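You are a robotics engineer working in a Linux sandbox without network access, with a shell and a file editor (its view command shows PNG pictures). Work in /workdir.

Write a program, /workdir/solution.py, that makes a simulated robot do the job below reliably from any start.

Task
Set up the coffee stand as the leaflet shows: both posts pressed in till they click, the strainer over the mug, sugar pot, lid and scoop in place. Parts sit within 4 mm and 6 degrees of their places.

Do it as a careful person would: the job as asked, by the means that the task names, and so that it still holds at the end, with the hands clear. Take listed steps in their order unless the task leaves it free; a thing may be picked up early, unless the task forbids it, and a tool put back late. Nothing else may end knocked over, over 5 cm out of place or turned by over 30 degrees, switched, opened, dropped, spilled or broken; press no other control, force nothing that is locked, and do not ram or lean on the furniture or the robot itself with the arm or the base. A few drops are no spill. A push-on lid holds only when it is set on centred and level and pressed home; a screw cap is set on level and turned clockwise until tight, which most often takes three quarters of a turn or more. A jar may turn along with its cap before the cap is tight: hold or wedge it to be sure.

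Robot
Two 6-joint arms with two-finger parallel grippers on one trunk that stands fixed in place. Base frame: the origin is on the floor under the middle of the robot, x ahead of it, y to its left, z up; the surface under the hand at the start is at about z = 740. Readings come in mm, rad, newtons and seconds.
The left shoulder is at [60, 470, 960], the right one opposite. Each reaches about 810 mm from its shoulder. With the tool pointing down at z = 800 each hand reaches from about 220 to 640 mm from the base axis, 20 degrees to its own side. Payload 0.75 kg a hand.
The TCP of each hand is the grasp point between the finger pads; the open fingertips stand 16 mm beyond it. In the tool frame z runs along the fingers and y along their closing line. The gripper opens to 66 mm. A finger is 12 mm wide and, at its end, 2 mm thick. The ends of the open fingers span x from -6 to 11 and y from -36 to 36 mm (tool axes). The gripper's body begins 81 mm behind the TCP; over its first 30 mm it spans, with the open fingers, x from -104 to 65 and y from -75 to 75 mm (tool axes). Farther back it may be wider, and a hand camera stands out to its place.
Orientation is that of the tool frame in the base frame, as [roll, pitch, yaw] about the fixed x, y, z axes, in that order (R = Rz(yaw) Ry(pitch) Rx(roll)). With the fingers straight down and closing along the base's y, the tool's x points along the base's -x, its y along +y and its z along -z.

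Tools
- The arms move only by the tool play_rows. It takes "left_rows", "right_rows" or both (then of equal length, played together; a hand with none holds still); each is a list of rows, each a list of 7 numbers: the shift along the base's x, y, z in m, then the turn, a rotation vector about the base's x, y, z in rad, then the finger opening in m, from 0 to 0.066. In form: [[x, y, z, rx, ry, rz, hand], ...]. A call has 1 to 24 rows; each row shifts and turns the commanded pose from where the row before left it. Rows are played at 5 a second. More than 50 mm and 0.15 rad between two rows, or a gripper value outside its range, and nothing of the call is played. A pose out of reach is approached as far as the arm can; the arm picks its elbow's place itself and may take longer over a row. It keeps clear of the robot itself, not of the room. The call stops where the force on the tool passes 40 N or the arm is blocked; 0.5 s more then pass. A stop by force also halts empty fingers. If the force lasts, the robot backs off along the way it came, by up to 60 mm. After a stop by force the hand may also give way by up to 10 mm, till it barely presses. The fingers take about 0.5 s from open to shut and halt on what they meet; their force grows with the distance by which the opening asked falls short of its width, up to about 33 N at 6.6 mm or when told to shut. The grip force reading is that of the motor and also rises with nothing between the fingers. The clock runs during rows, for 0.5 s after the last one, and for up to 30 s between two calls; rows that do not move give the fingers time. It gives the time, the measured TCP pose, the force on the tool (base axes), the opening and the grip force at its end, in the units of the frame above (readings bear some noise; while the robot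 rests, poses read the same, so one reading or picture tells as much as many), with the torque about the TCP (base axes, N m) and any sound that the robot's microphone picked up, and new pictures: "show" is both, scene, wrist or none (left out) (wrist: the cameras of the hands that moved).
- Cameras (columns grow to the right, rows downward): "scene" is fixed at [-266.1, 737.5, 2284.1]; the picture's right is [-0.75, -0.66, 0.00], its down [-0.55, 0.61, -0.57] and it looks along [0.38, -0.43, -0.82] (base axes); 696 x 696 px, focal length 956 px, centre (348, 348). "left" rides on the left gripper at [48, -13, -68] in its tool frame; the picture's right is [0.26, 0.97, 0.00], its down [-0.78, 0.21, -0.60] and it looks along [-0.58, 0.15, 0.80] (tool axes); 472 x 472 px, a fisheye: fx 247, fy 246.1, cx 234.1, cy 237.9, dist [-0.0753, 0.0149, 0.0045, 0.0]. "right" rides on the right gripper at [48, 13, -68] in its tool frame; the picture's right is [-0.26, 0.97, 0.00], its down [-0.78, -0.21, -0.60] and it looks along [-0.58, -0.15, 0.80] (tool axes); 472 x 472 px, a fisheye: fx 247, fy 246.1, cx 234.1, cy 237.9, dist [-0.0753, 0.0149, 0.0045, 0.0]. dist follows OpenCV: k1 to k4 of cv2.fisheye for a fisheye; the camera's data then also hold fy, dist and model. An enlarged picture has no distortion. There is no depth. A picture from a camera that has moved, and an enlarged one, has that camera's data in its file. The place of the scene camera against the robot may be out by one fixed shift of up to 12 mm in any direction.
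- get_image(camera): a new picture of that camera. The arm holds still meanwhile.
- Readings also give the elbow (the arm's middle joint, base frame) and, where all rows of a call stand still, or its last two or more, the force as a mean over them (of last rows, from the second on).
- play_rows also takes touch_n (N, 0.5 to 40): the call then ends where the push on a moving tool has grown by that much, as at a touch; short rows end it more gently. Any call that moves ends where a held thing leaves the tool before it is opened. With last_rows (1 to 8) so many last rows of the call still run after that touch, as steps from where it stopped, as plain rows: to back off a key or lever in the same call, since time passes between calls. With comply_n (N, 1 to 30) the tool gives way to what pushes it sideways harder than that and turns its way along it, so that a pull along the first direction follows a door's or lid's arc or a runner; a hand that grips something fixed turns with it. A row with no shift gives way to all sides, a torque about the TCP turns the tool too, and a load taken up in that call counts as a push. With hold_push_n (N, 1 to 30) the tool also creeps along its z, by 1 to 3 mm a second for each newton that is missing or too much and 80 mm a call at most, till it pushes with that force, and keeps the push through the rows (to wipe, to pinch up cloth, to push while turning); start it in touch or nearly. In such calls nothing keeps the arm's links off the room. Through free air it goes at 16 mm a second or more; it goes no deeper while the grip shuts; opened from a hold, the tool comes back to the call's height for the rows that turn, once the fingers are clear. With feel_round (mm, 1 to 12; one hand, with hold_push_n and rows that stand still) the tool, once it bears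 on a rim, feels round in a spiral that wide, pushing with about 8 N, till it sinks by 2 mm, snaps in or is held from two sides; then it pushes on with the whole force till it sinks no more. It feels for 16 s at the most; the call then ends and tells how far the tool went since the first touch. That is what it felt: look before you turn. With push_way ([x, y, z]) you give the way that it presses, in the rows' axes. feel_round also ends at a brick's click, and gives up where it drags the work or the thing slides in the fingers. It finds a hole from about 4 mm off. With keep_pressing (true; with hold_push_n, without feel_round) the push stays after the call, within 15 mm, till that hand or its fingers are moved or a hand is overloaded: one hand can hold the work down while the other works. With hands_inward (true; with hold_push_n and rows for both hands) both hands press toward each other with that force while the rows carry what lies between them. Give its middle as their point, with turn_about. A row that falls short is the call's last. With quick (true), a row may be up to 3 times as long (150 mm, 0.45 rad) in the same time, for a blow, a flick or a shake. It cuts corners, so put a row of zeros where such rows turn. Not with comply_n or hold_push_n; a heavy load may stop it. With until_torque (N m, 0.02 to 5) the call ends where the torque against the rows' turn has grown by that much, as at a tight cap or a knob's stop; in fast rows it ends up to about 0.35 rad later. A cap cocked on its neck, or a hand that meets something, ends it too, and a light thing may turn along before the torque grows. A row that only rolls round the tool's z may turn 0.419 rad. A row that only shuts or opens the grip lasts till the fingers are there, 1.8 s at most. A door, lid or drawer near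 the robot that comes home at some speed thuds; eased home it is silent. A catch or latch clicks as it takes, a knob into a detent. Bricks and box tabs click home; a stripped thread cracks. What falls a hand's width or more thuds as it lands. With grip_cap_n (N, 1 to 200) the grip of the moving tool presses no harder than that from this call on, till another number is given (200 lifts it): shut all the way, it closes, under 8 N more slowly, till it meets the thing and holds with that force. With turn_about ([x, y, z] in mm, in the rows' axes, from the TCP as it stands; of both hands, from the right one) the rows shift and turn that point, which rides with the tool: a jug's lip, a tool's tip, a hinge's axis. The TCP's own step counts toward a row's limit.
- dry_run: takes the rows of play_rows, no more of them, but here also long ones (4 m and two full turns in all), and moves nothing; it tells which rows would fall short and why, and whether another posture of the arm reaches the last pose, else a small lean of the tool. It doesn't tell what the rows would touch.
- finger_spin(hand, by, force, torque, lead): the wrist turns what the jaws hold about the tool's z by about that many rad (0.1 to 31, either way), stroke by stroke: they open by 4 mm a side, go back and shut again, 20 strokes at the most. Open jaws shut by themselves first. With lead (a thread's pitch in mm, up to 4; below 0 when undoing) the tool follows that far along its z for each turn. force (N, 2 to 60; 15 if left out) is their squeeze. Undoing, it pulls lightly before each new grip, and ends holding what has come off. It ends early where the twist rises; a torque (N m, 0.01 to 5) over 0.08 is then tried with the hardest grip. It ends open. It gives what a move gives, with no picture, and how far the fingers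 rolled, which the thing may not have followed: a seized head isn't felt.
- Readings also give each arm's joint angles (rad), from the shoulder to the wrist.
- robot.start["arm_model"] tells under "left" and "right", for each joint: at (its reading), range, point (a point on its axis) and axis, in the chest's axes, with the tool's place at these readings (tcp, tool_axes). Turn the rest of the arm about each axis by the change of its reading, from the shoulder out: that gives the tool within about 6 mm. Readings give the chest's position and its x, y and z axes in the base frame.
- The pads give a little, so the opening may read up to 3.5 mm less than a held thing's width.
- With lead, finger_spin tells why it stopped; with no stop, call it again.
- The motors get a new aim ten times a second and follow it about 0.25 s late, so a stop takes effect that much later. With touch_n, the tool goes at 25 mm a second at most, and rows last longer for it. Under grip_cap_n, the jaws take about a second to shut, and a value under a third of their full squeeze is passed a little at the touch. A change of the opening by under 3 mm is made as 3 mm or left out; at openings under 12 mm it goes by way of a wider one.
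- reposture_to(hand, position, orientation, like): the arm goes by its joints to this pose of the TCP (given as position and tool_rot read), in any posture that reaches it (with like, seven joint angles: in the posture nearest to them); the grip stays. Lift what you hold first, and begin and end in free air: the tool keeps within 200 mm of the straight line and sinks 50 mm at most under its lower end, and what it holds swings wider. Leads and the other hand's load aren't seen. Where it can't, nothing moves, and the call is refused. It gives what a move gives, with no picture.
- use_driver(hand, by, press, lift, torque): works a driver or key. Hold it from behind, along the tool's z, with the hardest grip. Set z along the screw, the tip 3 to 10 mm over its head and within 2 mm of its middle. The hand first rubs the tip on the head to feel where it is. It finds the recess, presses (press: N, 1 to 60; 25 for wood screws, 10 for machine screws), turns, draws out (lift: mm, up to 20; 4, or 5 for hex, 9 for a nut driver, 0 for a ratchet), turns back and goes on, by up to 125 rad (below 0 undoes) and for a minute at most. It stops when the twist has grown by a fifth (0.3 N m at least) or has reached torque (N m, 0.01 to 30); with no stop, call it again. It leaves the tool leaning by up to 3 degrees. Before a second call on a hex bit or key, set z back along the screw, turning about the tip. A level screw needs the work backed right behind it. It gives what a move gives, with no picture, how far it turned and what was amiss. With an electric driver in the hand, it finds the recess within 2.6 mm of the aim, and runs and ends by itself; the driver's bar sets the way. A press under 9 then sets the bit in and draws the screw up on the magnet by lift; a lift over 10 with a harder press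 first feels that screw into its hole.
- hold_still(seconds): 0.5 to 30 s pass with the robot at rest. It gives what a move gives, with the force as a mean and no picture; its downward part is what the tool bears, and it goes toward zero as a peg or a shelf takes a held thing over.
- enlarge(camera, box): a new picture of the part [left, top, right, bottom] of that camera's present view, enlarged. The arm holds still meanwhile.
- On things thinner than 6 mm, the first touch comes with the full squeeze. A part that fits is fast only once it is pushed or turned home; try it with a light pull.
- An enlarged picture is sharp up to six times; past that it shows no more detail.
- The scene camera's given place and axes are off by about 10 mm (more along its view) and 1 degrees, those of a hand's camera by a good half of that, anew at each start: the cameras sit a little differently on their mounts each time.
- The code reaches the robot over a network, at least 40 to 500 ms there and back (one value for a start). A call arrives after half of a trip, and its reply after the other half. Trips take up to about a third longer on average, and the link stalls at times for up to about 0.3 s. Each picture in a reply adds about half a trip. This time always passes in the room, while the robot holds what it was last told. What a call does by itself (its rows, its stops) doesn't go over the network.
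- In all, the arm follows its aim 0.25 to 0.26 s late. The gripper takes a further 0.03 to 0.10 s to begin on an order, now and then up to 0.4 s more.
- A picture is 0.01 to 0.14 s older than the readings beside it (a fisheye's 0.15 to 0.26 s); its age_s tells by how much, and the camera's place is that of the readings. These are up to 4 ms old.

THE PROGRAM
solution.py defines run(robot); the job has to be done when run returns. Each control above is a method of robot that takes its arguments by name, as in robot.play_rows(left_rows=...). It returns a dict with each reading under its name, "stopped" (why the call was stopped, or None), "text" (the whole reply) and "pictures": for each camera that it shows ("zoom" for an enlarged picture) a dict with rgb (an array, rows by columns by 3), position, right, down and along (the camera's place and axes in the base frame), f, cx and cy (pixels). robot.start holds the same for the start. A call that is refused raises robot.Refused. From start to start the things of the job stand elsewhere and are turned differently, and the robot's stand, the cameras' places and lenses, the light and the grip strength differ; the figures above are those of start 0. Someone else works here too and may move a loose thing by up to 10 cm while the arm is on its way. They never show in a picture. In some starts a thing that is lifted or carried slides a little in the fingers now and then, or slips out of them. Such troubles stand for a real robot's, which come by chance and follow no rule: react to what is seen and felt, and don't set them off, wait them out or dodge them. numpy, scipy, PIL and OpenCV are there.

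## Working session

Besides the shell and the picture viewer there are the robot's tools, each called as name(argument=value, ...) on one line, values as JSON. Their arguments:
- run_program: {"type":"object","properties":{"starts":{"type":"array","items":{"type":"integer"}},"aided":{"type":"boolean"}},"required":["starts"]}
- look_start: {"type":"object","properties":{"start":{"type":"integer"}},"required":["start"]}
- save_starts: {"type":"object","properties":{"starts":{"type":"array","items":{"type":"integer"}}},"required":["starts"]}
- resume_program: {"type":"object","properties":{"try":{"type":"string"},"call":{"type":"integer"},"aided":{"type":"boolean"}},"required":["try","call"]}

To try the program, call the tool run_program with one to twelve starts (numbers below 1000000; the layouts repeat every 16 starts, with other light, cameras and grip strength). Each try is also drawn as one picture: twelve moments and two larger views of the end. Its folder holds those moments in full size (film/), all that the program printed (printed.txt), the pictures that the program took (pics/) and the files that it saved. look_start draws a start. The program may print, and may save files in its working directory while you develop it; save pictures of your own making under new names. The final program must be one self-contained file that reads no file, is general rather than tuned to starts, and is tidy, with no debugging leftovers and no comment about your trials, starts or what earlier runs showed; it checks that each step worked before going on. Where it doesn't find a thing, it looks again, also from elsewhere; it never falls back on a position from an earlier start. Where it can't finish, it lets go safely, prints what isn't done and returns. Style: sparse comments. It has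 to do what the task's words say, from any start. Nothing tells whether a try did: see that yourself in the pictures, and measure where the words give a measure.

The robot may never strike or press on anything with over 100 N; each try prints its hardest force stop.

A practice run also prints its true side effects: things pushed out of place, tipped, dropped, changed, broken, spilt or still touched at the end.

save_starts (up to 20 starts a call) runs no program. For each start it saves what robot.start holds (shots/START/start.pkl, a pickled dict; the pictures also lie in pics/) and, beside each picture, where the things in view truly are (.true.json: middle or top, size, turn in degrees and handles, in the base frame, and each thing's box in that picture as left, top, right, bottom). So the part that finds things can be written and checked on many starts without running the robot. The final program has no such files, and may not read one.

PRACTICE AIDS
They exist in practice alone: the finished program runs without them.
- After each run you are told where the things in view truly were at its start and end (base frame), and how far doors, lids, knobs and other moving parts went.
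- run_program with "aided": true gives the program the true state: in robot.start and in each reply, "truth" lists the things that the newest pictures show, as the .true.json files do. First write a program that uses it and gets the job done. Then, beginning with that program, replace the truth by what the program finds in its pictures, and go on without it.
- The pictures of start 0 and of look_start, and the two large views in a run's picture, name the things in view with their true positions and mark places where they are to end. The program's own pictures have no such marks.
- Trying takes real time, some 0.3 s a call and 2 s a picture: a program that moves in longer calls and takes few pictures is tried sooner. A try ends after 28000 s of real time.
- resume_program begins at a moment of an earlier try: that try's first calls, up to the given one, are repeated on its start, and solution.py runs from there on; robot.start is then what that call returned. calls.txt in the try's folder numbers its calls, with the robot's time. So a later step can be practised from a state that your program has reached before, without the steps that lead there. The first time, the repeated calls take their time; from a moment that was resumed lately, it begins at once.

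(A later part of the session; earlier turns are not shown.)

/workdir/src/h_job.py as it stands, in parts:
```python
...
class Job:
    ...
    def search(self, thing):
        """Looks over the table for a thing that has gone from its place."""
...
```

```bash
cd /workdir; cut -c1-260 runs/011_start15/log.txt | grep -v "see \(block\|rest\)" | head -150
```

```text
  46.4 #26    see base p12 True q0.99 c129 d[ 0.   0.  -0.1][ 0.   0.1 -0. ] err[ 8.2 -0.5 -0. ] true[410.0, 34.0, 752.0] yaw-167/-164 tilt0/0
  46.4 #26    see base p6 None q0.99 c7 d[-0. -0.  0.][ 0. -0.  0.] err[ 8.2 -0.5  0. ] true[410.0, 34.0, 752.0] yaw-167/-164 tilt0/0
  46.4 #26    see base p9 None q0.00 c0 d[0. 0. 0.][0. 0. 0.] err[ 8.2 -0.5  0. ] true[410.0, 34.0, 752.0] yaw-167/-164 tilt0/0
  46.4 #26    see base p14 True q0.97 c121 d[ 0.4  9.  -0.7][ 0.4 -0.4  0.2] err[ 3.1 -0.6 -0.2] true[410.0, 34.0, 752.0] yaw-167/-166 tilt0/0
  46.4 #26    see base p17 None q0.00 c0 d[-0.  -0.   0.2][-0.   0.1 -0. ] err[ 3.2 -0.6  0. ] true[410.0, 34.0, 752.0] yaw-167/-166 tilt0/0
  46.4 #26    see base p20 None q0.00 c0 d[0. 0. 0.][0. 0. 0.] err[ 3.2 -0.6  0. ] true[410.0, 34.0, 752.0] yaw-167/-166 tilt0/0
  46.4 #26    see base p23 True q0.99 c113 d[-7.5 -4.4 -3.3][-0.9  1.3 -0.8] err[3.6 0.5 0. ] true[410.0, 34.0, 752.0] yaw-167/-166 tilt0/0
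  46.4 #26    see base p25 True q0.93 c93 d[1.2 1.3 1.6][-0.1 -0.3 -0.1] err[2.7 2.4 0.1] true[410.0, 34.0, 752.0] yaw-167/-166 tilt0/0
  46.4 #26   find base True 1.64 [1.8s]
  46.4 #26   find block True 1.46 [1.3s]
  46.4 #26    see yoke p12 True q0.92 c102 d[ 0.3 -0.1 -0.5][-0.2 -0.2 -0.1] err[ 6.6  2.8 -6. ] true[610.0, 65.0, 746.0] yaw103/103 tilt0/2
  46.4 #26    see yoke p6 None q0.00 c0 d[0. 0. 0.][0. 0. 0.] err[ 6.6  2.8 -6. ] true[610.0, 65.0, 746.0] yaw103/103 tilt0/2
  46.4 #26    see yoke p9 True q0.98 c46 d[-2.7  0.3  4.4][0.6 0.1 0.7] err[ 4.8  2.7 -1.4] true[610.0, 65.0, 746.0] yaw103/103 tilt0/1
  46.4 #26    see yoke p14 True q0.98 c94 d[-0.1  0.6  0.2][-0.   0.5 -0.2] err[ 5.   2.9 -1.1] true[610.0, 65.0, 746.0] yaw103/103 tilt0/1
  46.4 #26    see yoke p17 None q0.00 c0 d[0. 0. 0.][0. 0. 0.] err[ 5.   2.9 -1.1] true[610.0, 65.0, 746.0] yaw103/103 tilt0/1
  46.4 #26    see yoke p20 None q0.00 c0 d[0. 0. 0.][0. 0. 0.] err[ 5.   2.9 -1.1] true[610.0, 65.0, 746.0] yaw103/103 tilt0/1
  46.4 #26    see yoke p23 True q0.95 c42 d[ 0.6 -0.6 -1.8][ 0.3  0.1 -0.1] err[ 5.2  2.4 -2.1] true[610.0, 65.0, 746.0] yaw103/103 tilt0/1
  46.4 #26    see yoke p25 True q0.99 c96 d[-0.   0.3  0. ][0.5 0.6 0.1] err[ 5.2  2.9 -2. ] true[610.0, 65.0, 746.0] yaw103/103 tilt0/0
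  46.4 #26   find yoke True 1.67 [0.8s]
  46.4 #26    see strainer p20 True q0.99 c77 d[-0.3 -0.2  0.4][-0.1  0.5 -0. ] err[ 5.4  2.3 -0. ] true[597.0, -245.0, 796.0] yaw-49/-48 tilt0/0
  46.4 #26    see strainer p6 None q0.00 c0 d[-0.  0.  0.][-0.   0.1 -0. ] err[5.4 2.3 0. ] true[597.0, -245.0, 796.0] yaw-49/-48 tilt0/0
  46.4 #26    see strainer p9 None q0.00 c0 d[0. 0. 0.][0. 0. 0.] err[5.4 2.3 0. ] true[597.0, -245.0, 796.0] yaw-49/-48 tilt0/0
  46.4 #26    see strainer p12 None q0.00 c0 d[0. 0. 0.][0. 0. 0.] err[5.4 2.3 0. ] true[597.0, -245.0, 796.0] yaw-49/-48 tilt0/0
  46.4 #26    see strainer p14 None q0.00 c0 d[0. 0. 0.][0. 0. 0.] err[5.4 2.3 0. ] true[597.0, -245.0, 796.0] yaw-49/-48 tilt0/0
  46.4 #26    see strainer p17 None q0.00 c0 d[0. 0. 0.][0. 0. 0.] err[5.4 2.3 0. ] true[597.0, -245.0, 796.0] yaw-49/-48 tilt0/0
  46.4 #26    see strainer p23 True q0.97 c62 d[-0.3 -1.4  0.4][ 0.   0.1 -0. ] err[5.4 1.4 0.1] true[597.0, -245.0, 796.0] yaw-49/-48 tilt0/0
  46.4 #26    see strainer p25 None q0.91 c7 d[ 0.  -0.  -0.1][-0. -0.  0.] err[5.4 1.4 0. ] true[597.0, -245.0, 796.0] yaw-49/-48 tilt0/0
  46.4 #26   find strainer True 1.67 [2.0s]
  46.4 #26    see pot p25 True q0.97 c35 d[-1.3  1.   3.5][-0.2  0.1  7.7] err[ 4.9  1.2 -0. ] true[338.0, -256.0, 763.0] yaw142/-1 tilt0/0
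  46.4 #26    see pot p6 None q0.00 c0 d[-0. -0.  0.][ 0. -0.  0.] err[4.9 1.2 0. ] true[338.0, -256.0, 763.0] yaw142/-1 tilt0/0
  46.4 #26    see pot p9 None q0.00 c0 d[0. 0. 0.][0. 0. 0.] err[4.9 1.2 0. ] true[338.0, -256.0, 763.0] yaw142/-1 tilt0/0
  46.4 #26    see pot p12 None q0.00 c0 d[0. 0. 0.][0. 0. 0.] err[4.9 1.2 0. ] true[338.0, -256.0, 763.0] yaw142/-1 tilt0/0
  46.4 #26    see pot p14 None q0.00 c0 d[0. 0. 0.][0. 0. 0.] err[4.9 1.2 0. ] true[338.0, -256.0, 763.0] yaw142/-1 tilt0/0
  46.4 #26    see pot p17 True q0.97 c33 d[-0.1  0.4  0. ][ 0.   0.  -0.1] err[ 5.   1.6 -0. ] true[338.0, -256.0, 763.0] yaw142/-1 tilt0/0
  46.4 #26    see pot p20 None q0.00 c0 d[-0.  0.  0.][-0. -0. -0.] err[5.  1.6 0. ] true[338.0, -256.0, 763.0] yaw142/-1 tilt0/0
  46.4 #26    see pot p23 True q0.91 c35 d[-0.1 -1.   0.2][0.  0.1 0.2] err[4.8 0.9 0. ] true[338.0, -256.0, 763.0] yaw142/-1 tilt0/0
  46.4 #26   find pot True 1.70 [0.6s]
  46.4 #26    see lid p17 True q0.99 c43 d[-3.1 -2.4  7.2][-0.3  0.  -0. ] err[ 4.  1. -0.] true[420.0, -252.0, 753.0] yaw-179/-0 tilt0/0
  46.4 #26    see lid p6 None q0.00 c0 d[0. 0. 0.][-0. -0. -0.] err[4. 1. 0.] true[420.0, -252.0, 753.0] yaw-179/-0 tilt0/0
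  46.4 #26    see lid p9 None q0.00 c0 d[0. 0. 0.][0. 0. 0.] err[4. 1. 0.] true[420.0, -252.0, 753.0] yaw-179/-0 tilt0/0
  46.4 #26    see lid p12 None q0.00 c0 d[0. 0. 0.][0. 0. 0.] err[4. 1. 0.] true[420.0, -252.0, 753.0] yaw-179/-0 tilt0/0
  46.4 #26    see lid p14 None q0.00 c0 d[0. 0. 0.][0. 0. 0.] err[4. 1. 0.] true[420.0, -252.0, 753.0] yaw-179/-0 tilt0/0
  46.4 #26    see lid p20 True q0.96 c42 d[ 0.3  0.  -0.1][ 0.  0. -0.] err[ 4.4  1.  -0. ] true[420.0, -252.0, 753.0] yaw-179/-0 tilt0/0
  46.4 #26    see lid p23 True q0.98 c44 d[ 0. -0.  0.][-0. -0.  0.] err[ 4.4  1.  -0. ] true[420.0, -252.0, 753.0] yaw-179/-0 tilt0/0
  46.4 #26    see lid p25 True q0.99 c43 d[-0.1  0.5 -0.4][ 0. -0.  0.] err[ 4.   1.3 -0.3] true[420.0, -252.0, 753.0] yaw-179/-0 tilt0/0
  46.4 #26   find lid True 1.71 [0.5s]
  46.4 #26    see mug p25 True q0.58 c43 d[ 0.  -0.5 -0.4][-0.4  0.1  0.1] err[  1.4 -18.5   0. ] true[325.0, -414.0, 768.0] yaw159/0 tilt0/0
  46.4 #26    see mug p6 None q0.00 c0 d[-0. -0. -0.][-0.  0.  0.] err[  1.4 -18.5   0. ] true[325.0, -414.0, 768.0] yaw159/0 tilt0/0
  46.4 #26    see mug p9 None q0.00 c0 d[0. 0. 0.][0. 0. 0.] err[  1.4 -18.5   0. ] true[325.0, -414.0, 768.0] yaw159/0 tilt0/0
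  46.4 #26    see mug p12 None q0.00 c0 d[0. 0. 0.][0. 0. 0.] err[  1.4 -18.5   0. ] true[325.0, -414.0, 768.0] yaw159/0 tilt0/0
  46.4 #26    see mug p14 None q0.00 c0 d[0. 0. 0.][0. 0. 0.] err[  1.4 -18.5   0. ] true[325.0, -414.0, 768.0] yaw159/0 tilt0/0
  46.4 #26    see mug p17 False q0.39 c123 d[0. 0. 0.][0. 0. 0.] err[  1.4 -18.5   0. ] true[325.0, -414.0, 768.0] yaw159/0 tilt0/0
  46.4 #26    see mug p20 None q0.00 c0 d[0. 0. 0.][0. 0. 0.] err[  1.4 -18.5   0. ] true[325.0, -414.0, 768.0] yaw159/0 tilt0/0
  46.4 #26    see mug p23 None q0.00 c0 d[0. 0. 0.][0. 0. 0.] err[  1.4 -18.5   0. ] true[325.0, -414.0, 768.0] yaw159/0 tilt0/0
  46.4 #26   find mug True 1.20 [4.4s]
  46.4 #26   find rest True 1.79 [0.7s]
  46.4 #26    see scoop p6 True q0.95 c29 d[-1.2  2.1  3.5][0.1 0.1 0.1] err[ 0.8  3.  -0.1] true[395.0, 166.0, 746.0] yaw-99/78 tilt90/90
  46.4 #26    see scoop p9 True q0.99 c21 d[ 1.9  0.4 -0.2][-0.   0.   1.6] err[ 2.6  2.1 -0.3] true[395.0, 166.0, 746.0] yaw-99/80 tilt90/90
  46.4 #26    see scoop p12 True q0.96 c40 d[0.9 1.1 0.2][ 0.  -0.   0.9] err[ 3.6  2.  -0.2] true[395.0, 166.0, 746.0] yaw-99/81 tilt90/90
  46.4 #26    see scoop p14 True q0.94 c40 d[-0.9  0.4 -0.6][-0.1 -0.   0.3] err[ 2.9  2.3 -0.5] true[395.0, 166.0, 746.0] yaw-99/81 tilt90/90
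  46.4 #26    see scoop p17 None q0.00 c0 d[-0.   0.   0.4][ 0.   0.1 -0. ] err[2.9 2.3 0. ] true[395.0, 166.0, 746.0] yaw-99/81 tilt90/90
  46.4 #26    see scoop p20 None q0.00 c0 d[0. 0. 0.][0. 0. 0.] err[2.9 2.3 0. ] true[395.0, 166.0, 746.0] yaw-99/81 tilt90/90
  46.4 #26    see scoop p23 True q0.78 c24 d[ 0.5  0.  -0. ][-0.  -0.   0.1] err[3.2 2.2 0. ] true[395.0, 166.0, 746.0] yaw-99/81 tilt90/90
  46.4 #26    see scoop p25 None q0.00 c0 d[ 0. -0. -0.][ 0.  0. -0.] err[3.2 2.2 0. ] true[395.0, 166.0, 746.0] yaw-99/81 tilt90/90
  46.4 #26   find scoop True 1.53 [1.3s]
  46.4 #26 PLAN mug right cost1.3 w55.5 gc0.0 lean41>41 to base[447.7  43.3 758.2] [1.5s]
  72.2 #28    see pot p28 True q0.92 c33 d[ 0.6 -0.3 -0.2][ 0.  -0.  -0.1] err[ 4.6  0.6 -0.2] true[338.0, -256.0, 763.0] yaw142/-1 tilt0/0
  72.2 #28    see lid p28 True q0.89 c47 d[ 0.1 -0.4 -0.3][-0.   0.   0.1] err[ 4.2  0.9 -0.2] true[420.0, -252.0, 753.0] yaw-179/-0 tilt0/0
  72.2 #29    see mug p29 True q0.95 c595 d[-0.4 -0.7 -0.4][-0.1 -0.1 -0.9] err[ 4.9 -0.2 -0.3] true[325.0, -414.0, 768.0] yaw159/159 tilt0/0
  75.9 #31    see mug p31 True q0.87 c638 d[-0.1  0.  -0.2][ 0.1 -0.   0. ] err[ 4.8 -0.2 -0.3] true[325.0, -414.0, 768.0] yaw159/159 tilt0/0
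  82.7 #35   settle [0.1 0.1 0.4][0.2 0.2 0.4] f[ 4.2 -1.9 -3.5] [0.0s]
  86.1 #37    see mug p37 True q0.84 c655 d[-0.  -0.1 -0.3][-0.   0.   0.1] err[ 4.8 -0.3 -0.5] true[325.0, -414.0, 768.0] yaw159/159 tilt0/0
  89.1 #38   settle [-0.3  0.1 -0.9][0.2 0.1 0.3] f[ 2.  -1.9  2.1] [0.0s]
  91.0 #39   grip 0 -> 53.6 f[ 0.5 -1.8  3.9] [0.0s]
  93.4 #41    see mug* p41 True q0.89 c623 d[-0.2 -0.4 -0.5][-0.  -0.3 -0. ] err[ 3.9  0.2 -1. ] true[327.0, -415.0, 792.0] yaw159/159 tilt0/0
  93.4 #41 PLAN mug right cost0.7 w55.5 gc0.0 lean41>41 to base[447.7  43.3 758.2] [0.0s]
  99.6 #43    see mug* p43 True q0.92 c365 d[-0.  -0.2  0. ][-0.1  0.  -0. ] err[4.4 0.3 1.3] true[444.0, 50.0, 831.0] yaw-167/-166 tilt1/1
  99.6 #43    see base p43 True q0.99 c91 d[ 0.5 -0.1  0.3][0. 0. 0.] err[3.8 1.1 0.1] true[410.0, 34.0, 752.0] yaw-167/-166 tilt0/0
  99.6 #44    see mug* p44 True q0.93 c604 d[-0.   0.1 -0. ][ 0.1  0.  -0. ] err[3.9 0.5 0.6] true[444.0, 50.0, 831.0] yaw-167/-167 tilt1/1
  99.6 #44    see base p44 True q0.98 c111 d[-0.  0.  0.][ 0.1 -0.1 -0. ] err[3.6 1.  0. ] true[410.0, 34.0, 752.0] yaw-167/-167 tilt0/0
 108.0 #48   settle [ 0.5 -0.2  1.6][ 0.1  0.1 -0.3] f[-0.  -0.2 -4.2] [0.0s]
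 108.0 #49    see mug* p49 True q0.93 c604 d[0. 0. 0.][ 0.1  0.  -0. ] err[4.  0.5 0.9] true[442.0, 53.0, 799.0] yaw-166/-166 tilt0/0
 108.0 #49    see base p49 True q0.99 c119 d[-0.3  0.1  0.2][-0. -0. -0.] err[3.3 1.1 0.1] true[410.0, 34.0, 752.0] yaw-167/-167 tilt0/0
 116.4 #54   settle [-0.3  0.9 -0.5][ 0.2  0.2 -0.3] f[-5.6 -4.9  0.7] [0.0s]
 116.4 #55    see mug* p55 True q0.92 c604 d[ 0. -0.  0.][ 0.  0. -0.] err[3.1 0.7 0.9] true[443.0, 52.0, 795.0] yaw-166/-166 tilt0/0
 116.4 #55    see base p55 True q0.99 c126 d[-0.3 -0.1 -0.1][-0. -0.  0.] err[3. 1. 0.] true[410.0, 34.0, 752.0] yaw-167/-167 tilt0/0
 124.7 #60   settle [1.7 0.2 1.1][ 0.3 -0.2 -0.3] f[2.6 2.4 0.6] [0.0s]
 126.5 #61 entry 0.8 [-9.4 -8.4  2.2]
 127.8 #62 down 0.3 [ 8.4  5.6 -0.5]
 127.8 #63    see mug* p63 True q0.93 c606 d[ 0. -0.  0.][-0. -0. -0.] err[3.3 0.8 0.9] true[442.0, 53.0, 786.0] yaw-166/-166 tilt0/0
 127.8 #63    see base p63 True q1.00 c112 d[-0.  0.  0.][-0.  -0.1 -0. ] err[3. 1. 0.] true[410.0, 34.0, 752.0] yaw-167/-167 tilt0/0
 127.8 #63 seen [ 0.7  1.   0.7  0.  -0.   0. ]
 130.5 #64   grip 66.0 -> 66.1 f[-4.8 -4.   0.6] [0.0s]
 134.1 #66    see base p66 True q0.98 c141 d[0.3 0.  0.2][-0.   0.1  0.1] err[3.3 1.  0.2] true[410.0, 34.0, 752.0] yaw-167/-166 tilt0/0
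 134.1 #66    see mug p66 True q0.88 c442 d[-0.3 -0.3 -0.1][ 0.1 -0.1 -0.3] err[3.3 0.5 0.8] true[442.0, 53.0, 786.0] yaw-167/-167 tilt0/0
 134.1 #66 ===== mug True
 134.1 #66 PLAN pot right cost0.1 w49 gc0.0 lean10>10 to base[331.3  33.8 758.2] [0.1s]
 140.2 #68    see lid p68 True q0.98 c46 d[-0.4 -0.7 -0.2][-0.1  0.1 -0.1] err[ 4.   0.7 -0.1] true[420.0, -252.0, 753.0] yaw-179/-0 tilt0/0
 140.2 #69    see pot p69 True q0.85 c189 d[-0.5 -0.3 -0. ][-0.   0.2 -4.2] err[4.5 0.8 0. ] true[338.0, -256.0, 763.0] yaw142/-6 tilt0/0
 143.6 #71    see pot p71 True q0.84 c262 d[ 0.7  0.3 -1. ][-0.  -0.2  0.4] err[ 4.7  0.8 -0.6] true[338.0, -256.0, 763.0] yaw142/-5 tilt0/0
 143.6 #71   settle [0.9 0.1 0.1][-0.3 -0.2  0.9] f[1.3 1.2 2.6] [0.0s]
 146.9 #73    see pot p73 True q0.88 c295 d[0.4 0.4 0.1][ 0.  -0.1  0.1] err[ 5.   1.2 -0.2] true[338.0, -256.0, 763.0] yaw142/-5 tilt0/0
 152.8 #76   settle [-0.6 -0.3 -0.1][-0.1 -0.1  0.2] f[ 4.2  4.  -3.4] [0.0s]
 154.7 #77   grip 0 -> 46.7 f[ 5.1  3.9 -0.7] [0.0s]
 157.3 #79    see pot* p79 True q0.91 c243 d[ 0.1 -0.8 -0.5][ 0.  -0.2  0.2] err[ 5.2  1.1 -0.5] true[338.0, -258.0, 786.0] yaw142/-5 tilt0/0
 157.3 #79 PLAN pot right cost0.0 w49 gc0.0 lean10>10 to base[331.3  33.9 758.2] [0.1s]
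 165.4 #82    see pot* p82 True q0.76 c112 d[-0.1  0.1 -0.2][ 0.2 -0.1  0. ] err[2.6 0.4 0.4] true[330.0, 31.0, 830.0] yaw-60/153 tilt1/0
 165.4 #82    see base p82 True q0.99 c99 d[ 0.  -0.4  1.2][-0.  -0.2 -0.1] err[3.2 1.  0.4] true[410.0, 34.0, 752.0] yaw-167/-166 tilt0/0
 165.4 #83    see pot* p83 True q0.74 c204 d[-0.1  0.  -0.1][ 0.  0. -0.] err[ 2.6  0.6 -0.4] true[330.0, 31.0, 830.0] yaw-60/154 tilt1/1
 165.4 #83    see base p83 True q1.00 c68 d[-0.1 -0.   0.1][-0.1  0.1  0.1] err[3.2 1.  0.3] true[410.0, 34.0, 752.0] yaw-167/-166 tilt0/0
 168.8 #84   settle [ 0.4  0.2 -0.8][ 0.2 -0.1 -0. ] f[1.4 1.7 1.6] [0.0s]
 168.8 #85    see pot* p85 True q0.73 c193 d[ 0. -0. -0.][-0. -0. -0.] err[ 2.5  1.  -0.8] true[330.0, 32.0, 798.0] yaw-60/154 tilt1/0
 168.8 #85    see base p85 True q0.91 c76 d[-0.2 -0.3  0.5][ 0.1 -0.1  0. ] err[3.  0.7 0.5] true[410.0, 34.0, 752.0] yaw-167/-166 tilt0/0
 170.8 #86   settle [-0.4  0.  -0.2][0.1 0.  0.1] f[1.3 2.3 1.4] [0.0s]
 170.8 #87    see pot* p87 True q0.73 c192 d[-0. -0. -0.][-0.  0. -0.] err[ 1.8  0.5 -0.5] true[331.0, 32.0, 791.0] yaw-60/154 tilt1/0
 170.8 #87    see base p87 True q0.92 c77 d[ 0.1 -0.2  0.1][ 0.1 -0.1 -0.1] err[3.  0.4 0.4] true[410.0, 34.0, 752.0] yaw-167/-166 tilt0/0
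 174.4 #89   settle [0.2 0.2 0.2][ 0.2 -0.   0. ] f[-0.1  0.2 -4. ] [0.0s]
 176.2 #90 entry 4.6 [ -5.8 -10.7   2.6]
 181.3 #91 STOP play_rows stopped in row 10 (right hand): it sank and bears again, or is held from two sides; the commanded pose is now the measured one
 181.3 #91 felt -1.1 [-4.  -3.9  6.5] t_opening: 46.7 | right_gripper_force: 32.9 | right_joint angles: [1.127, 0.887, 0.0, 1.072, -0.159, 1.101, -2.161] | right_elbow: [176.0, -226.0, 1102.9] | right joints allow a turn about the tool's z of: [5.236, -0.873] 
 182.6 #92 down -1.0 [ -5.  -10.6   5.1]
 182.6 #93    see pot* p93 True q0.69 c159 d[0.1 0.  0. ][ 0.1 -0.1 -0. ] err[ 2.2  0.6 -0.9] true[329.0, 33.0, 781.0] yaw-60/153 tilt0/1
 182.6 #93    see base p93 True q0.92 c97 d[-0.1  0.1 -0.1][-0.1  0.1  0.2] err[3.  0.5 0.2] true[410.0, 34.0, 752.0] yaw-167/-166 tilt0/0
 182.6 #93 seen [ 0.4  0.7 -1.1  0.  -0.  -0.7]
 185.7 #94   grip 65.0 -> 64.6 f[1.9 2.8 0.7] [0.0s]
 188.8 #96    see base p96 True q0.94 c111 d[ 0.1 -0.1  0. ][ 0.1 -0.1 -0.1] err[3.1 0.2 0.2] true[410.0, 34.0, 752.0] yaw-167/-166 tilt0/0
 188.8 #96    see pot p96 True q0.69 c142 d[-0.  -0.2 -0.2][-0.1  0.3  0. ] err[ 2.4  0.2 -1.3] true[329.0, 33.0, 781.0] yaw-60/153 tilt0/0
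 188.8 #96 ===== pot True
 188.8 #96 PLAN lid right cost0.1 w15.8 gc0.0 lean10>10 to pot[331.4  33.1 797.2] [0.1s]
 196.8 #100    see lid p100 True q0.98 c236 d[-0.7  0.  -0.4][0.  0.1 0. ] err[ 4.2  1.  -0.1] true[420.0, -252.0, 753.0] yaw-179/-0 tilt0/0
 199.9 #102    see lid p102 True q0.96 c292 d[-0.2  0.1  0.1][ 0.  -0.  -4.9] err[4.1 0.9 0. ] true[420.0, -252.0, 753.0] yaw-179/-5 tilt0/0
 202.8 #103   settle [-0.2  0.8  0.8][-0.1 -0.1 -0.3] f[-4.3 -2.4  1.1] [0.0s]
 205.0 #105    see lid p105 True q0.92 c289 d[ 0.1 -0.2 -0.1][-0.   0.   0.6] err[4.2 0.8 0. ] true[420.0, -252.0, 753.0] yaw-179/-4 tilt0/0
 207.8 #106   settle [-0.9  0.1  0. ][-0.3  0.1  0.3] f[2.4 1.2 2.2] [0.0s]
 209.7 #107   grip 0 -> 14.4 f[2.4 1.  4.8] [0.0s]
 212.2 #109    see lid* p109 True q0.85 c199 d[ 0.5 -0.2 -0. ][-0.4 -0.3  0.1] err[4.5 1.2 0.4] true[419.0, -254.0, 775.0] yaw-179/-4 tilt1/1
 212.2 #109 PLAN lid right cost0.0 w15.8 gc0.0 lean10>10 to pot[331.5  33.1 797.2] [0.0s]
 220.3 #112    see lid* p112 True q0.97 c66 d[-0.1 -0.  -0.2][ 0. -0.  0.] err[3.  0.6 0.9] true[327.0, 31.0, 858.0] yaw-11/163 tilt1/0
 220.3 #112    see base p112 True q0.97 c107 d[0.5 0.4 0.1][-0.  0. -0.] err[ 3.3  0.3 -0. ] true[410.0, 34.0, 752.0] yaw-167/-166 tilt0/0
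 220.3 #112    see pot p112 True q0.96 c17 d[ 0.  -0.2 -0. ][ 0.1 -0.   0. ] err[ 2.6  0.3 -1.4] true[329.0, 33.0, 781.0] yaw-60/153 tilt0/0
 220.3 #113    see lid* p113 True q0.95 c136 d[-0.  0. -0.][-0.1  0.   0. ] err[2.7 0.5 0.8] true[327.0, 31.0, 858.0] yaw-11/163 tilt1/0
 220.3 #113    see base p113 True q0.98 c140 d[ 0.   0.1 -0. ][ 0.1 -0.1  0. ] err[ 3.2  0.3 -0. ] true[410.0, 34.0, 752.0] yaw-167/-166 tilt0/0
 220.3 #113    see pot p113 True q0.97 c37 d[ 0.1  0.1 -0.2][0.  0.1 0. ] err[ 2.7  0.3 -1.7] true[329.0, 33.0, 781.0] yaw-60/153 tilt0/1
 231.3 #119   settle [ 0.6 -0.4  0.9][0.  0.1 0.5] f[ -5.  -10.1  -0.5] [0.0s]
 231.3 #120    see lid* p120 True q0.96 c95 d[ 0. -0. -0.][-0.1 -0.   0. ] err[2.9 0.4 0.1] true[330.0, 32.0, 823.0] yaw-12/163 tilt0/1
 231.3 #120    see base p120 True q0.98 c133 d[-0.1 -0.2 -0.2][-0.  0. -0.] err[ 3.1  0.1 -0.1] true[410.0, 34.0, 752.0] yaw-167/-166 tilt0/0
 231.3 #120    see pot p120 None q0.00 c0 d[0. 0. 0.][0. 0. 0.] err[ 2.6  0.1 -1.7] true[329.0, 33.0, 781.0] yaw-60/153 tilt0/0
 241.0 #126   settle [-0.4 -0.1 -0.2][-0.3  0.1 -0.2] f[ 5.2 11.2 -1.2] [0.0s]
 241.0 #127    see lid* p127 True q0.96 c93 d[-0. -0. -0.][-0.  0.  0.] err[ 2.8 -0.1  0.7] true[331.0, 32.0, 818.0] yaw-11/164 tilt1/1
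 241.0 #127    see base p127 True q0.98 c134 d[ 0.1 -0.1  0.3][-0. -0. -0.] err[3.2 0.  0.1] true[410.0, 34.0, 752.0] yaw-167/-166 tilt0/0
```

View /workdir/runs/011_start15/film.png

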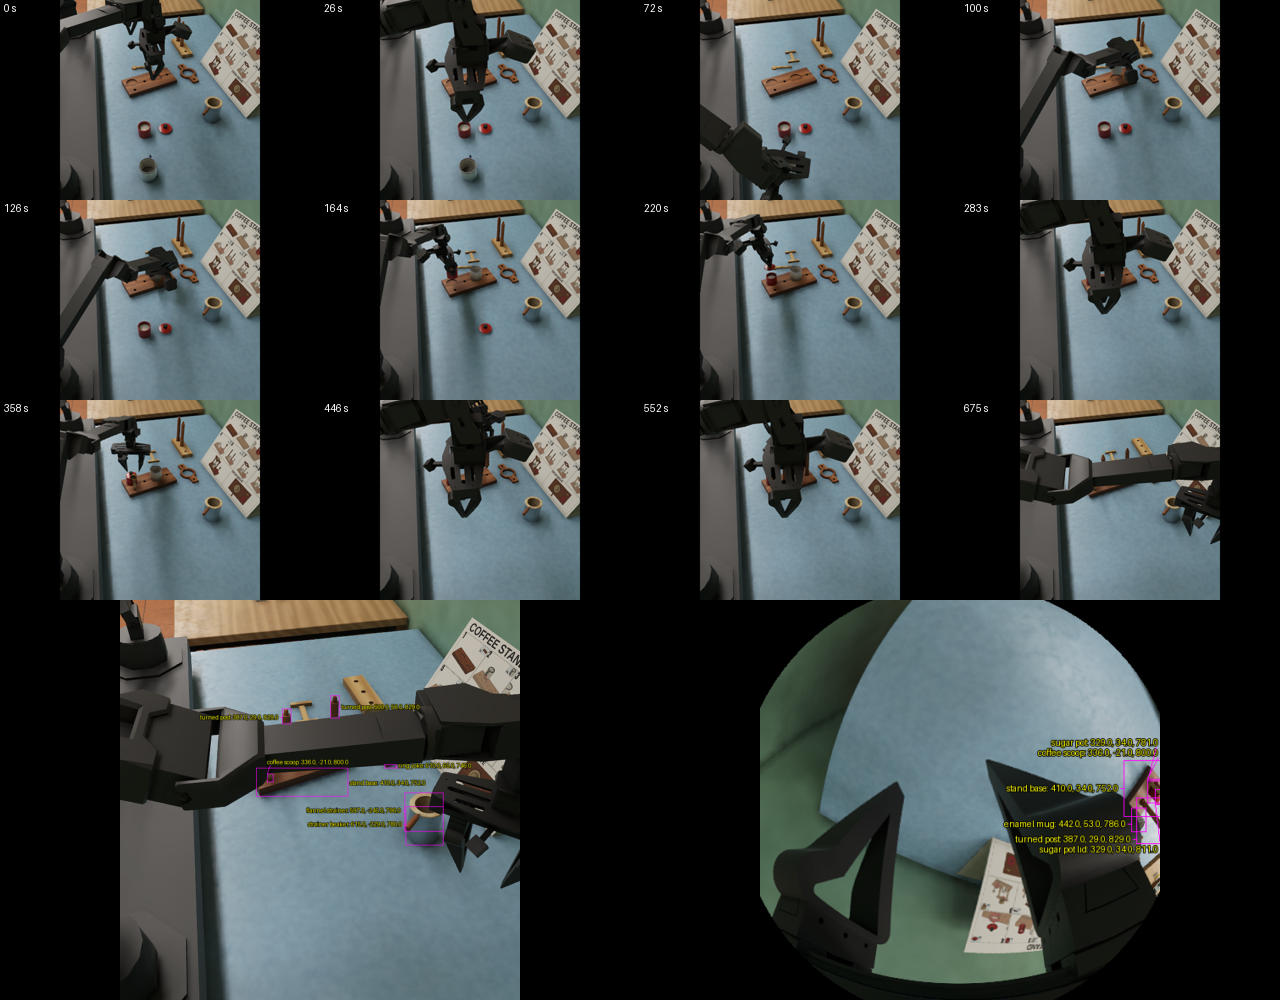

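```bash
cd /workdir && cat > dev/log.py <<'E'
import sys,re,glob
run=glob.glob(f'/workdir/runs/*{sys.argv[1]}')[-1]; t0=float(sys.argv[2]) if len(sys.argv)>2 else 0; t1=float(sys.argv[3]) if len(sys.argv)>3 else 1e9; lvl=int(sys.argv[4]) if len(sys.argv)>4 else 1
first=None
for l in open(run+'/log.txt'):
    try: t=float(l.split()[0])
    except: print(l[:200].rstrip()); continue
    if not t0<=t<=t1: continue
    l=re.sub(r'\s+',' ',l).replace('[ ','[').replace(' ]',']').replace('-0. ','0 ').replace('. ',' ').replace('.]',']').replace(' [0.0s]','')
    if ' see ' in l:
        if lvl==0 or ' None q0.00' in l: continue
        m=re.search(r' d\[(.*?)\]\[(.*?)\]',l); d=[abs(float(x)) for x in m[1].split()]; a=[abs(float(x)) for x in m[2].split()]
        if lvl==1 and ('#26 ' in l or ' None ' in l or (' True ' in l and max(d)<1.5 and max(a[:2])<1.5)): continue
    if lvl<2 and (' settle ' in l or '#26 ' in l): continue
    print(l[:190])
E
python3 dev/log.py 011_start15 241 600 1
```

```text
 248.0 #131 entry 2.5 [-6 -10.8 0.8] 
 249.9 #132 down 1.6 [0.9 4.7 5.3] 
 249.9 #133 seen [1.4 0.9 1.7 0 0 0.2] 
 253.0 #134 grip 29.8 -> 29.6 f[-1.3 -2.9 -0.3] 
 255.7 #136 ===== lid True 
 255.7 #136 PLAN scoop left cost3.4 w30 gc1.5 lean41>52 to base[339.2 -21.1 750.2] [4.0s] 
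 273.5 #141 see block p141 True q0.90 c54 d[1 -1.8 1][-0.1 -0.1 0] err[3.8 3 0.1] true[644.0, 296.0, 751.0] yaw-85/95 tilt0/0 
 277.1 #144 see scoop p144 False q0.35 c286 d[0 0 0.5][0 -0.1 -0] err[1.9 1.4 0] true[395.0, 166.0, 746.0] yaw-99/82 tilt90/90 
 277.1 #145 find scoop False 1.53 [0.8s] 
 277.1 #145 lost scoop 
 283.3 #147 see scoop p147 True q0.99 c41 d[-2.8 -0.4 6.3][0 -0.1 0] err[3.2 2 -0.1] true[395.0, 166.0, 746.0] yaw-99/-98 tilt90/90 
 283.3 #147 find scoop True 1.57 [0.3s] 
 283.3 #147 PLAN scoop left cost7.3 w30 gc2.5 lean35>57 to base[339.2 -20.8 750.1] [3.3s] 
 310.2 #161 grip 0 -> 27.4 f[-0.1 -4.4 10.4] 
 312.5 #163 see scoop* p163 True q0.83 c162 d[0.6 1.5 1.6][-1.4 -0.4 0.8] err[2.7 0.9 1.1] true[394.0, 172.0, 765.0] yaw-97/-97 tilt89/90 
 312.5 #163 PLAN scoop left cost4.3 w30 gc0.0 lean35>57 to base[339.2 -20.8 750.1] [1.0s] 
 336.2 #176 entry 7.9 [-6.7 6.5 2.4] 
 338.3 #177 down -2.7 [0.1 -0.1 2] 
 338.3 #178 see scoop* p178 True q0.60 c91 d[0.1 2.5 0.2][1.5 0 -0.6] err[2.3 2.2 -0.2] true[336.0, -23.0, 800.0] yaw-18/-17 tilt2/1 
 338.3 #178 see base p178 True q0.93 c30 d[-1.2 1 -1.6][0.2 0 -0.3] err[2.5 0.7 -0.1] true[410.0, 34.0, 752.0] yaw-167/-167 tilt0/0 
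 338.3 #178 seen [0.8 0.1 -0.6 0 0 -0] 
 340.6 #179 grip 44 -> 44.1 f[1.8 -1.1 1.8] 
 343.4 #181 PLAN scoop right cost0.4 w30 gc0.3 lean1>0 to base[338.1 -19.4 749.7] 
 367.5 #193 grip 0 -> 26.2 f[-0.6 -0.6 5.3] 
 370.0 #195 PLAN scoop right cost0.1 w30 gc0.0 lean0>0 to base[338.8 -20 750] 
 400.9 #214 entry 12.7 [-6.1 -9.1 3.9] 
 404.0 #215 STOP play_rows stopped in row 10 (right hand): it sank and bears again, or is held from two sides; the commanded pose is now the measured one 
 404.0 #215 felt -2.4 [-3.1 -4.2 4.3] pening: 26.2 | right_gripper_force: 32.7 | right_joint angles: [1.016, 0.759, 0.0, 1.143, 0.002, 1.26, 2.351] | right_elbow: [192.0, -258.0, 1136.8] | r
 405.4 #216 down -2.3 [3.4 5.3 -0.5] 
 405.4 #217 see scoop* p217 True q0.71 c85 d[0.7 -1.8 0.1][-0.7 -0.4 0.2] err[3.7 1.6 -0.9] true[336.0, -17.0, 800.0] yaw-166/-166 tilt5/1 
 405.4 #217 seen [1.2 4.4 -2.5 0 0 0] 
 408.6 #218 grip 46.0 -> 46.4 f[1.4 2.1 0.3] 
 411.7 #220 see scoop p220 True q0.94 c94 d[0.1 -3.9 0.5][1.3 -0.1 -0.3] err[3.6 0.4 -0.2] true[336.0, -21.0, 800.0] yaw-167/-166 tilt0/1 
 411.7 #220 ===== scoop True 
 411.7 #220 PLAN post_a left cost0.2 w17.2 gc0.0 lean20>20 to base[503.2 56.7 750] [0.2s] 
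 436.6 #232 grip 0 -> 16.7 f[-5.9 1.8 1.2] 
 439.1 #234 PLAN post_a left cost0.1 w17.2 gc0.0 lean21>20 to base[503 56.8 750] 
 473.6 #255 entry 7.5 [-7.7 6.8 0.2] 
 475.7 #256 down 2.4 [5 -4.4 10.7] 
 477.7 #257 TEXT heard: snap 
 477.7 #257 press 12 0.7 [5.8 -5.9 19.5] None False 
 479.6 #258 press 20 0.3 [6.5 -6.2 20.6] None False 
 481.5 #259 press 28 -10.1 [6.3 -5.2 21.3] None False 
 483.5 #260 press 35 -20.3 [7.6 -6.8 23.8] None False 
 483.5 #260 st_torque: [-0.25, -0.22, 0.01] | left_opening: 16.3 | left_gripper_force: 33.4 | left_joint angles: [0.745, 0.778, 0.0, 1.115, 0.03, 0.948, -0.021] | left_elbow: [245.9, 299.0, 
 485.4 #262 see post_a* p262 True q0.67 c24 d[0.1 -1.6 -0.2][0.5 -0.4 0.2] err[-5.8 8.5 -20.7] true[500.0, 55.0, 829.0] yaw-127/54 tilt0/3 
 485.4 #262 seen [-10 9.5 -20.6 0 0.1 -2.4] 
 487.7 #263 grip 33.2 -> 33.4 f[0.6 -0.8 2.8] 
 491.4 #265 see post_a p265 True q0.65 c67 d[2.1 -3.4 -0.7][0.2 2.1 0.5] err[-0.1 5.1 -21.6] true[500.0, 55.0, 829.0] yaw-127/54 tilt0/4 
 491.4 #265 PLAN post_a left cost0.2 w17.2 gc0.0 lean16>20 to base[503.5 57.1 749.4] 
 494.5 #268 see post_a p268 False q0.22 c30 d[0 0 0][0 0 0] err[-0.3 4.9 -20.8] true[500.0, 55.0, 829.0] yaw-127/54 tilt0/4 
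 494.5 #269 see post_a p268 False q0.22 c85 d[0 0 -0][0 0 0] err[25.7 -2 -79] true[500.0, 55.0, 829.0] yaw-127/-133 tilt0/91 
 494.5 #269 find post_a True 1.04 [0.9s] 
 494.5 #269 the post_a lies elsewhere 
 494.5 #269 PLAN post_a none [0.2s] 
 494.5 #269 ===== post_a False 
 494.5 #269 PLAN post_b left cost0.2 w17.2 gc0.0 lean20>20 to base[390.8 29.6 750.2] 
 519.8 #282 grip 0 -> 16.3 f[-1.2 0.3 -0.5] 
 522.3 #284 PLAN post_b left cost0.1 w17.2 gc0.0 lean20>20 to base[390.6 29.8 750.2] 
 549.6 #301 entry 8.9 [-4.9 6.8 0] 
 551.7 #302 down 2.7 [1.9 -2.9 9.7] 
 553.6 #303 TEXT heard: snap 
 553.6 #303 press 12 0.2 [2.1 -3 19.5] None False 
 555.5 #304 press 20 -0.4 [4.6 -7.2 22.6] None False 
 557.5 #305 press 28 -8.5 [6.1 -8.2 21.8] None False 
 559.4 #306 press 35 -16.2 [5.9 -8 22.1] None False 
 559.4 #306 ist_torque: [-0.14, -0.36, 0.01] | left_opening: 16.3 | left_gripper_force: 32.6 | left_joint angles: [0.937, 0.588, 0.0, 1.449, -0.024, 0.801, 0.195] | left_elbow: [188.0, 296.2
 561.3 #308 see post_b* p308 False q0.40 c14 d[0 0 0][0 0 0] err[-3.2 8.1 -16.7] true[387.0, 29.0, 829.0] yaw-117/63 tilt0/2 
 561.3 #308 see post_b* p308 True q0.62 c21 d[2 -4.5 0.4][-3.3 -2 0.1] err[-4 8.2 -16.3] true[387.0, 29.0, 829.0] yaw-117/63 tilt0/2 
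 561.3 #308 seen [-6.2 5 -16.5 0 0 -2.3] 
 563.4 #309 grip 33.2 -> 33.4 f[-1.4 1.9 1.6] 
 567.1 #311 see post_b p311 False q0.30 c43 d[0 0 0][0 0 0] err[-3.9 8.5 -16.8] true[387.0, 29.0, 829.0] yaw-117/63 tilt0/2 
 567.1 #311 PLAN post_b left cost0.1 w17.2 gc0.0 lean10>10 to base[390.4 29.8 749.8] [0.1s] 
 572.1 #313 see mug p313 False q0.46 c139 d[0 0 0][0 0 0] err[3 1.2 0.7] true[442.0, 53.0, 786.0] yaw-167/-166 tilt0/0 
 572.1 #313 see post_a p313 False q0.04 c29 d[0 0 0][0 0 0] err[25.2 -2.6 -79] true[500.0, 56.0, 829.0] yaw-127/-133 tilt0/91 
 572.1 #313 find post_a False 1.04 [0.2s] 
 572.1 #314 see post_b p314 False q0.06 c29 d[0 0 0][0 0 0] err[-4 8.6 -16.7] true[387.0, 29.0, 829.0] yaw-117/63 tilt0/2 
 572.1 #315 find post_b False 0.77 [0.3s] 
 572.1 #315 lost post_b 
 584.0 #319 find post_b False 0.77 [0.4s] 
 594.1 #323 find post_b False 0.77 [0.3s] 
 597.5 #325 find post_b False 0.77 [0.2s] 
```

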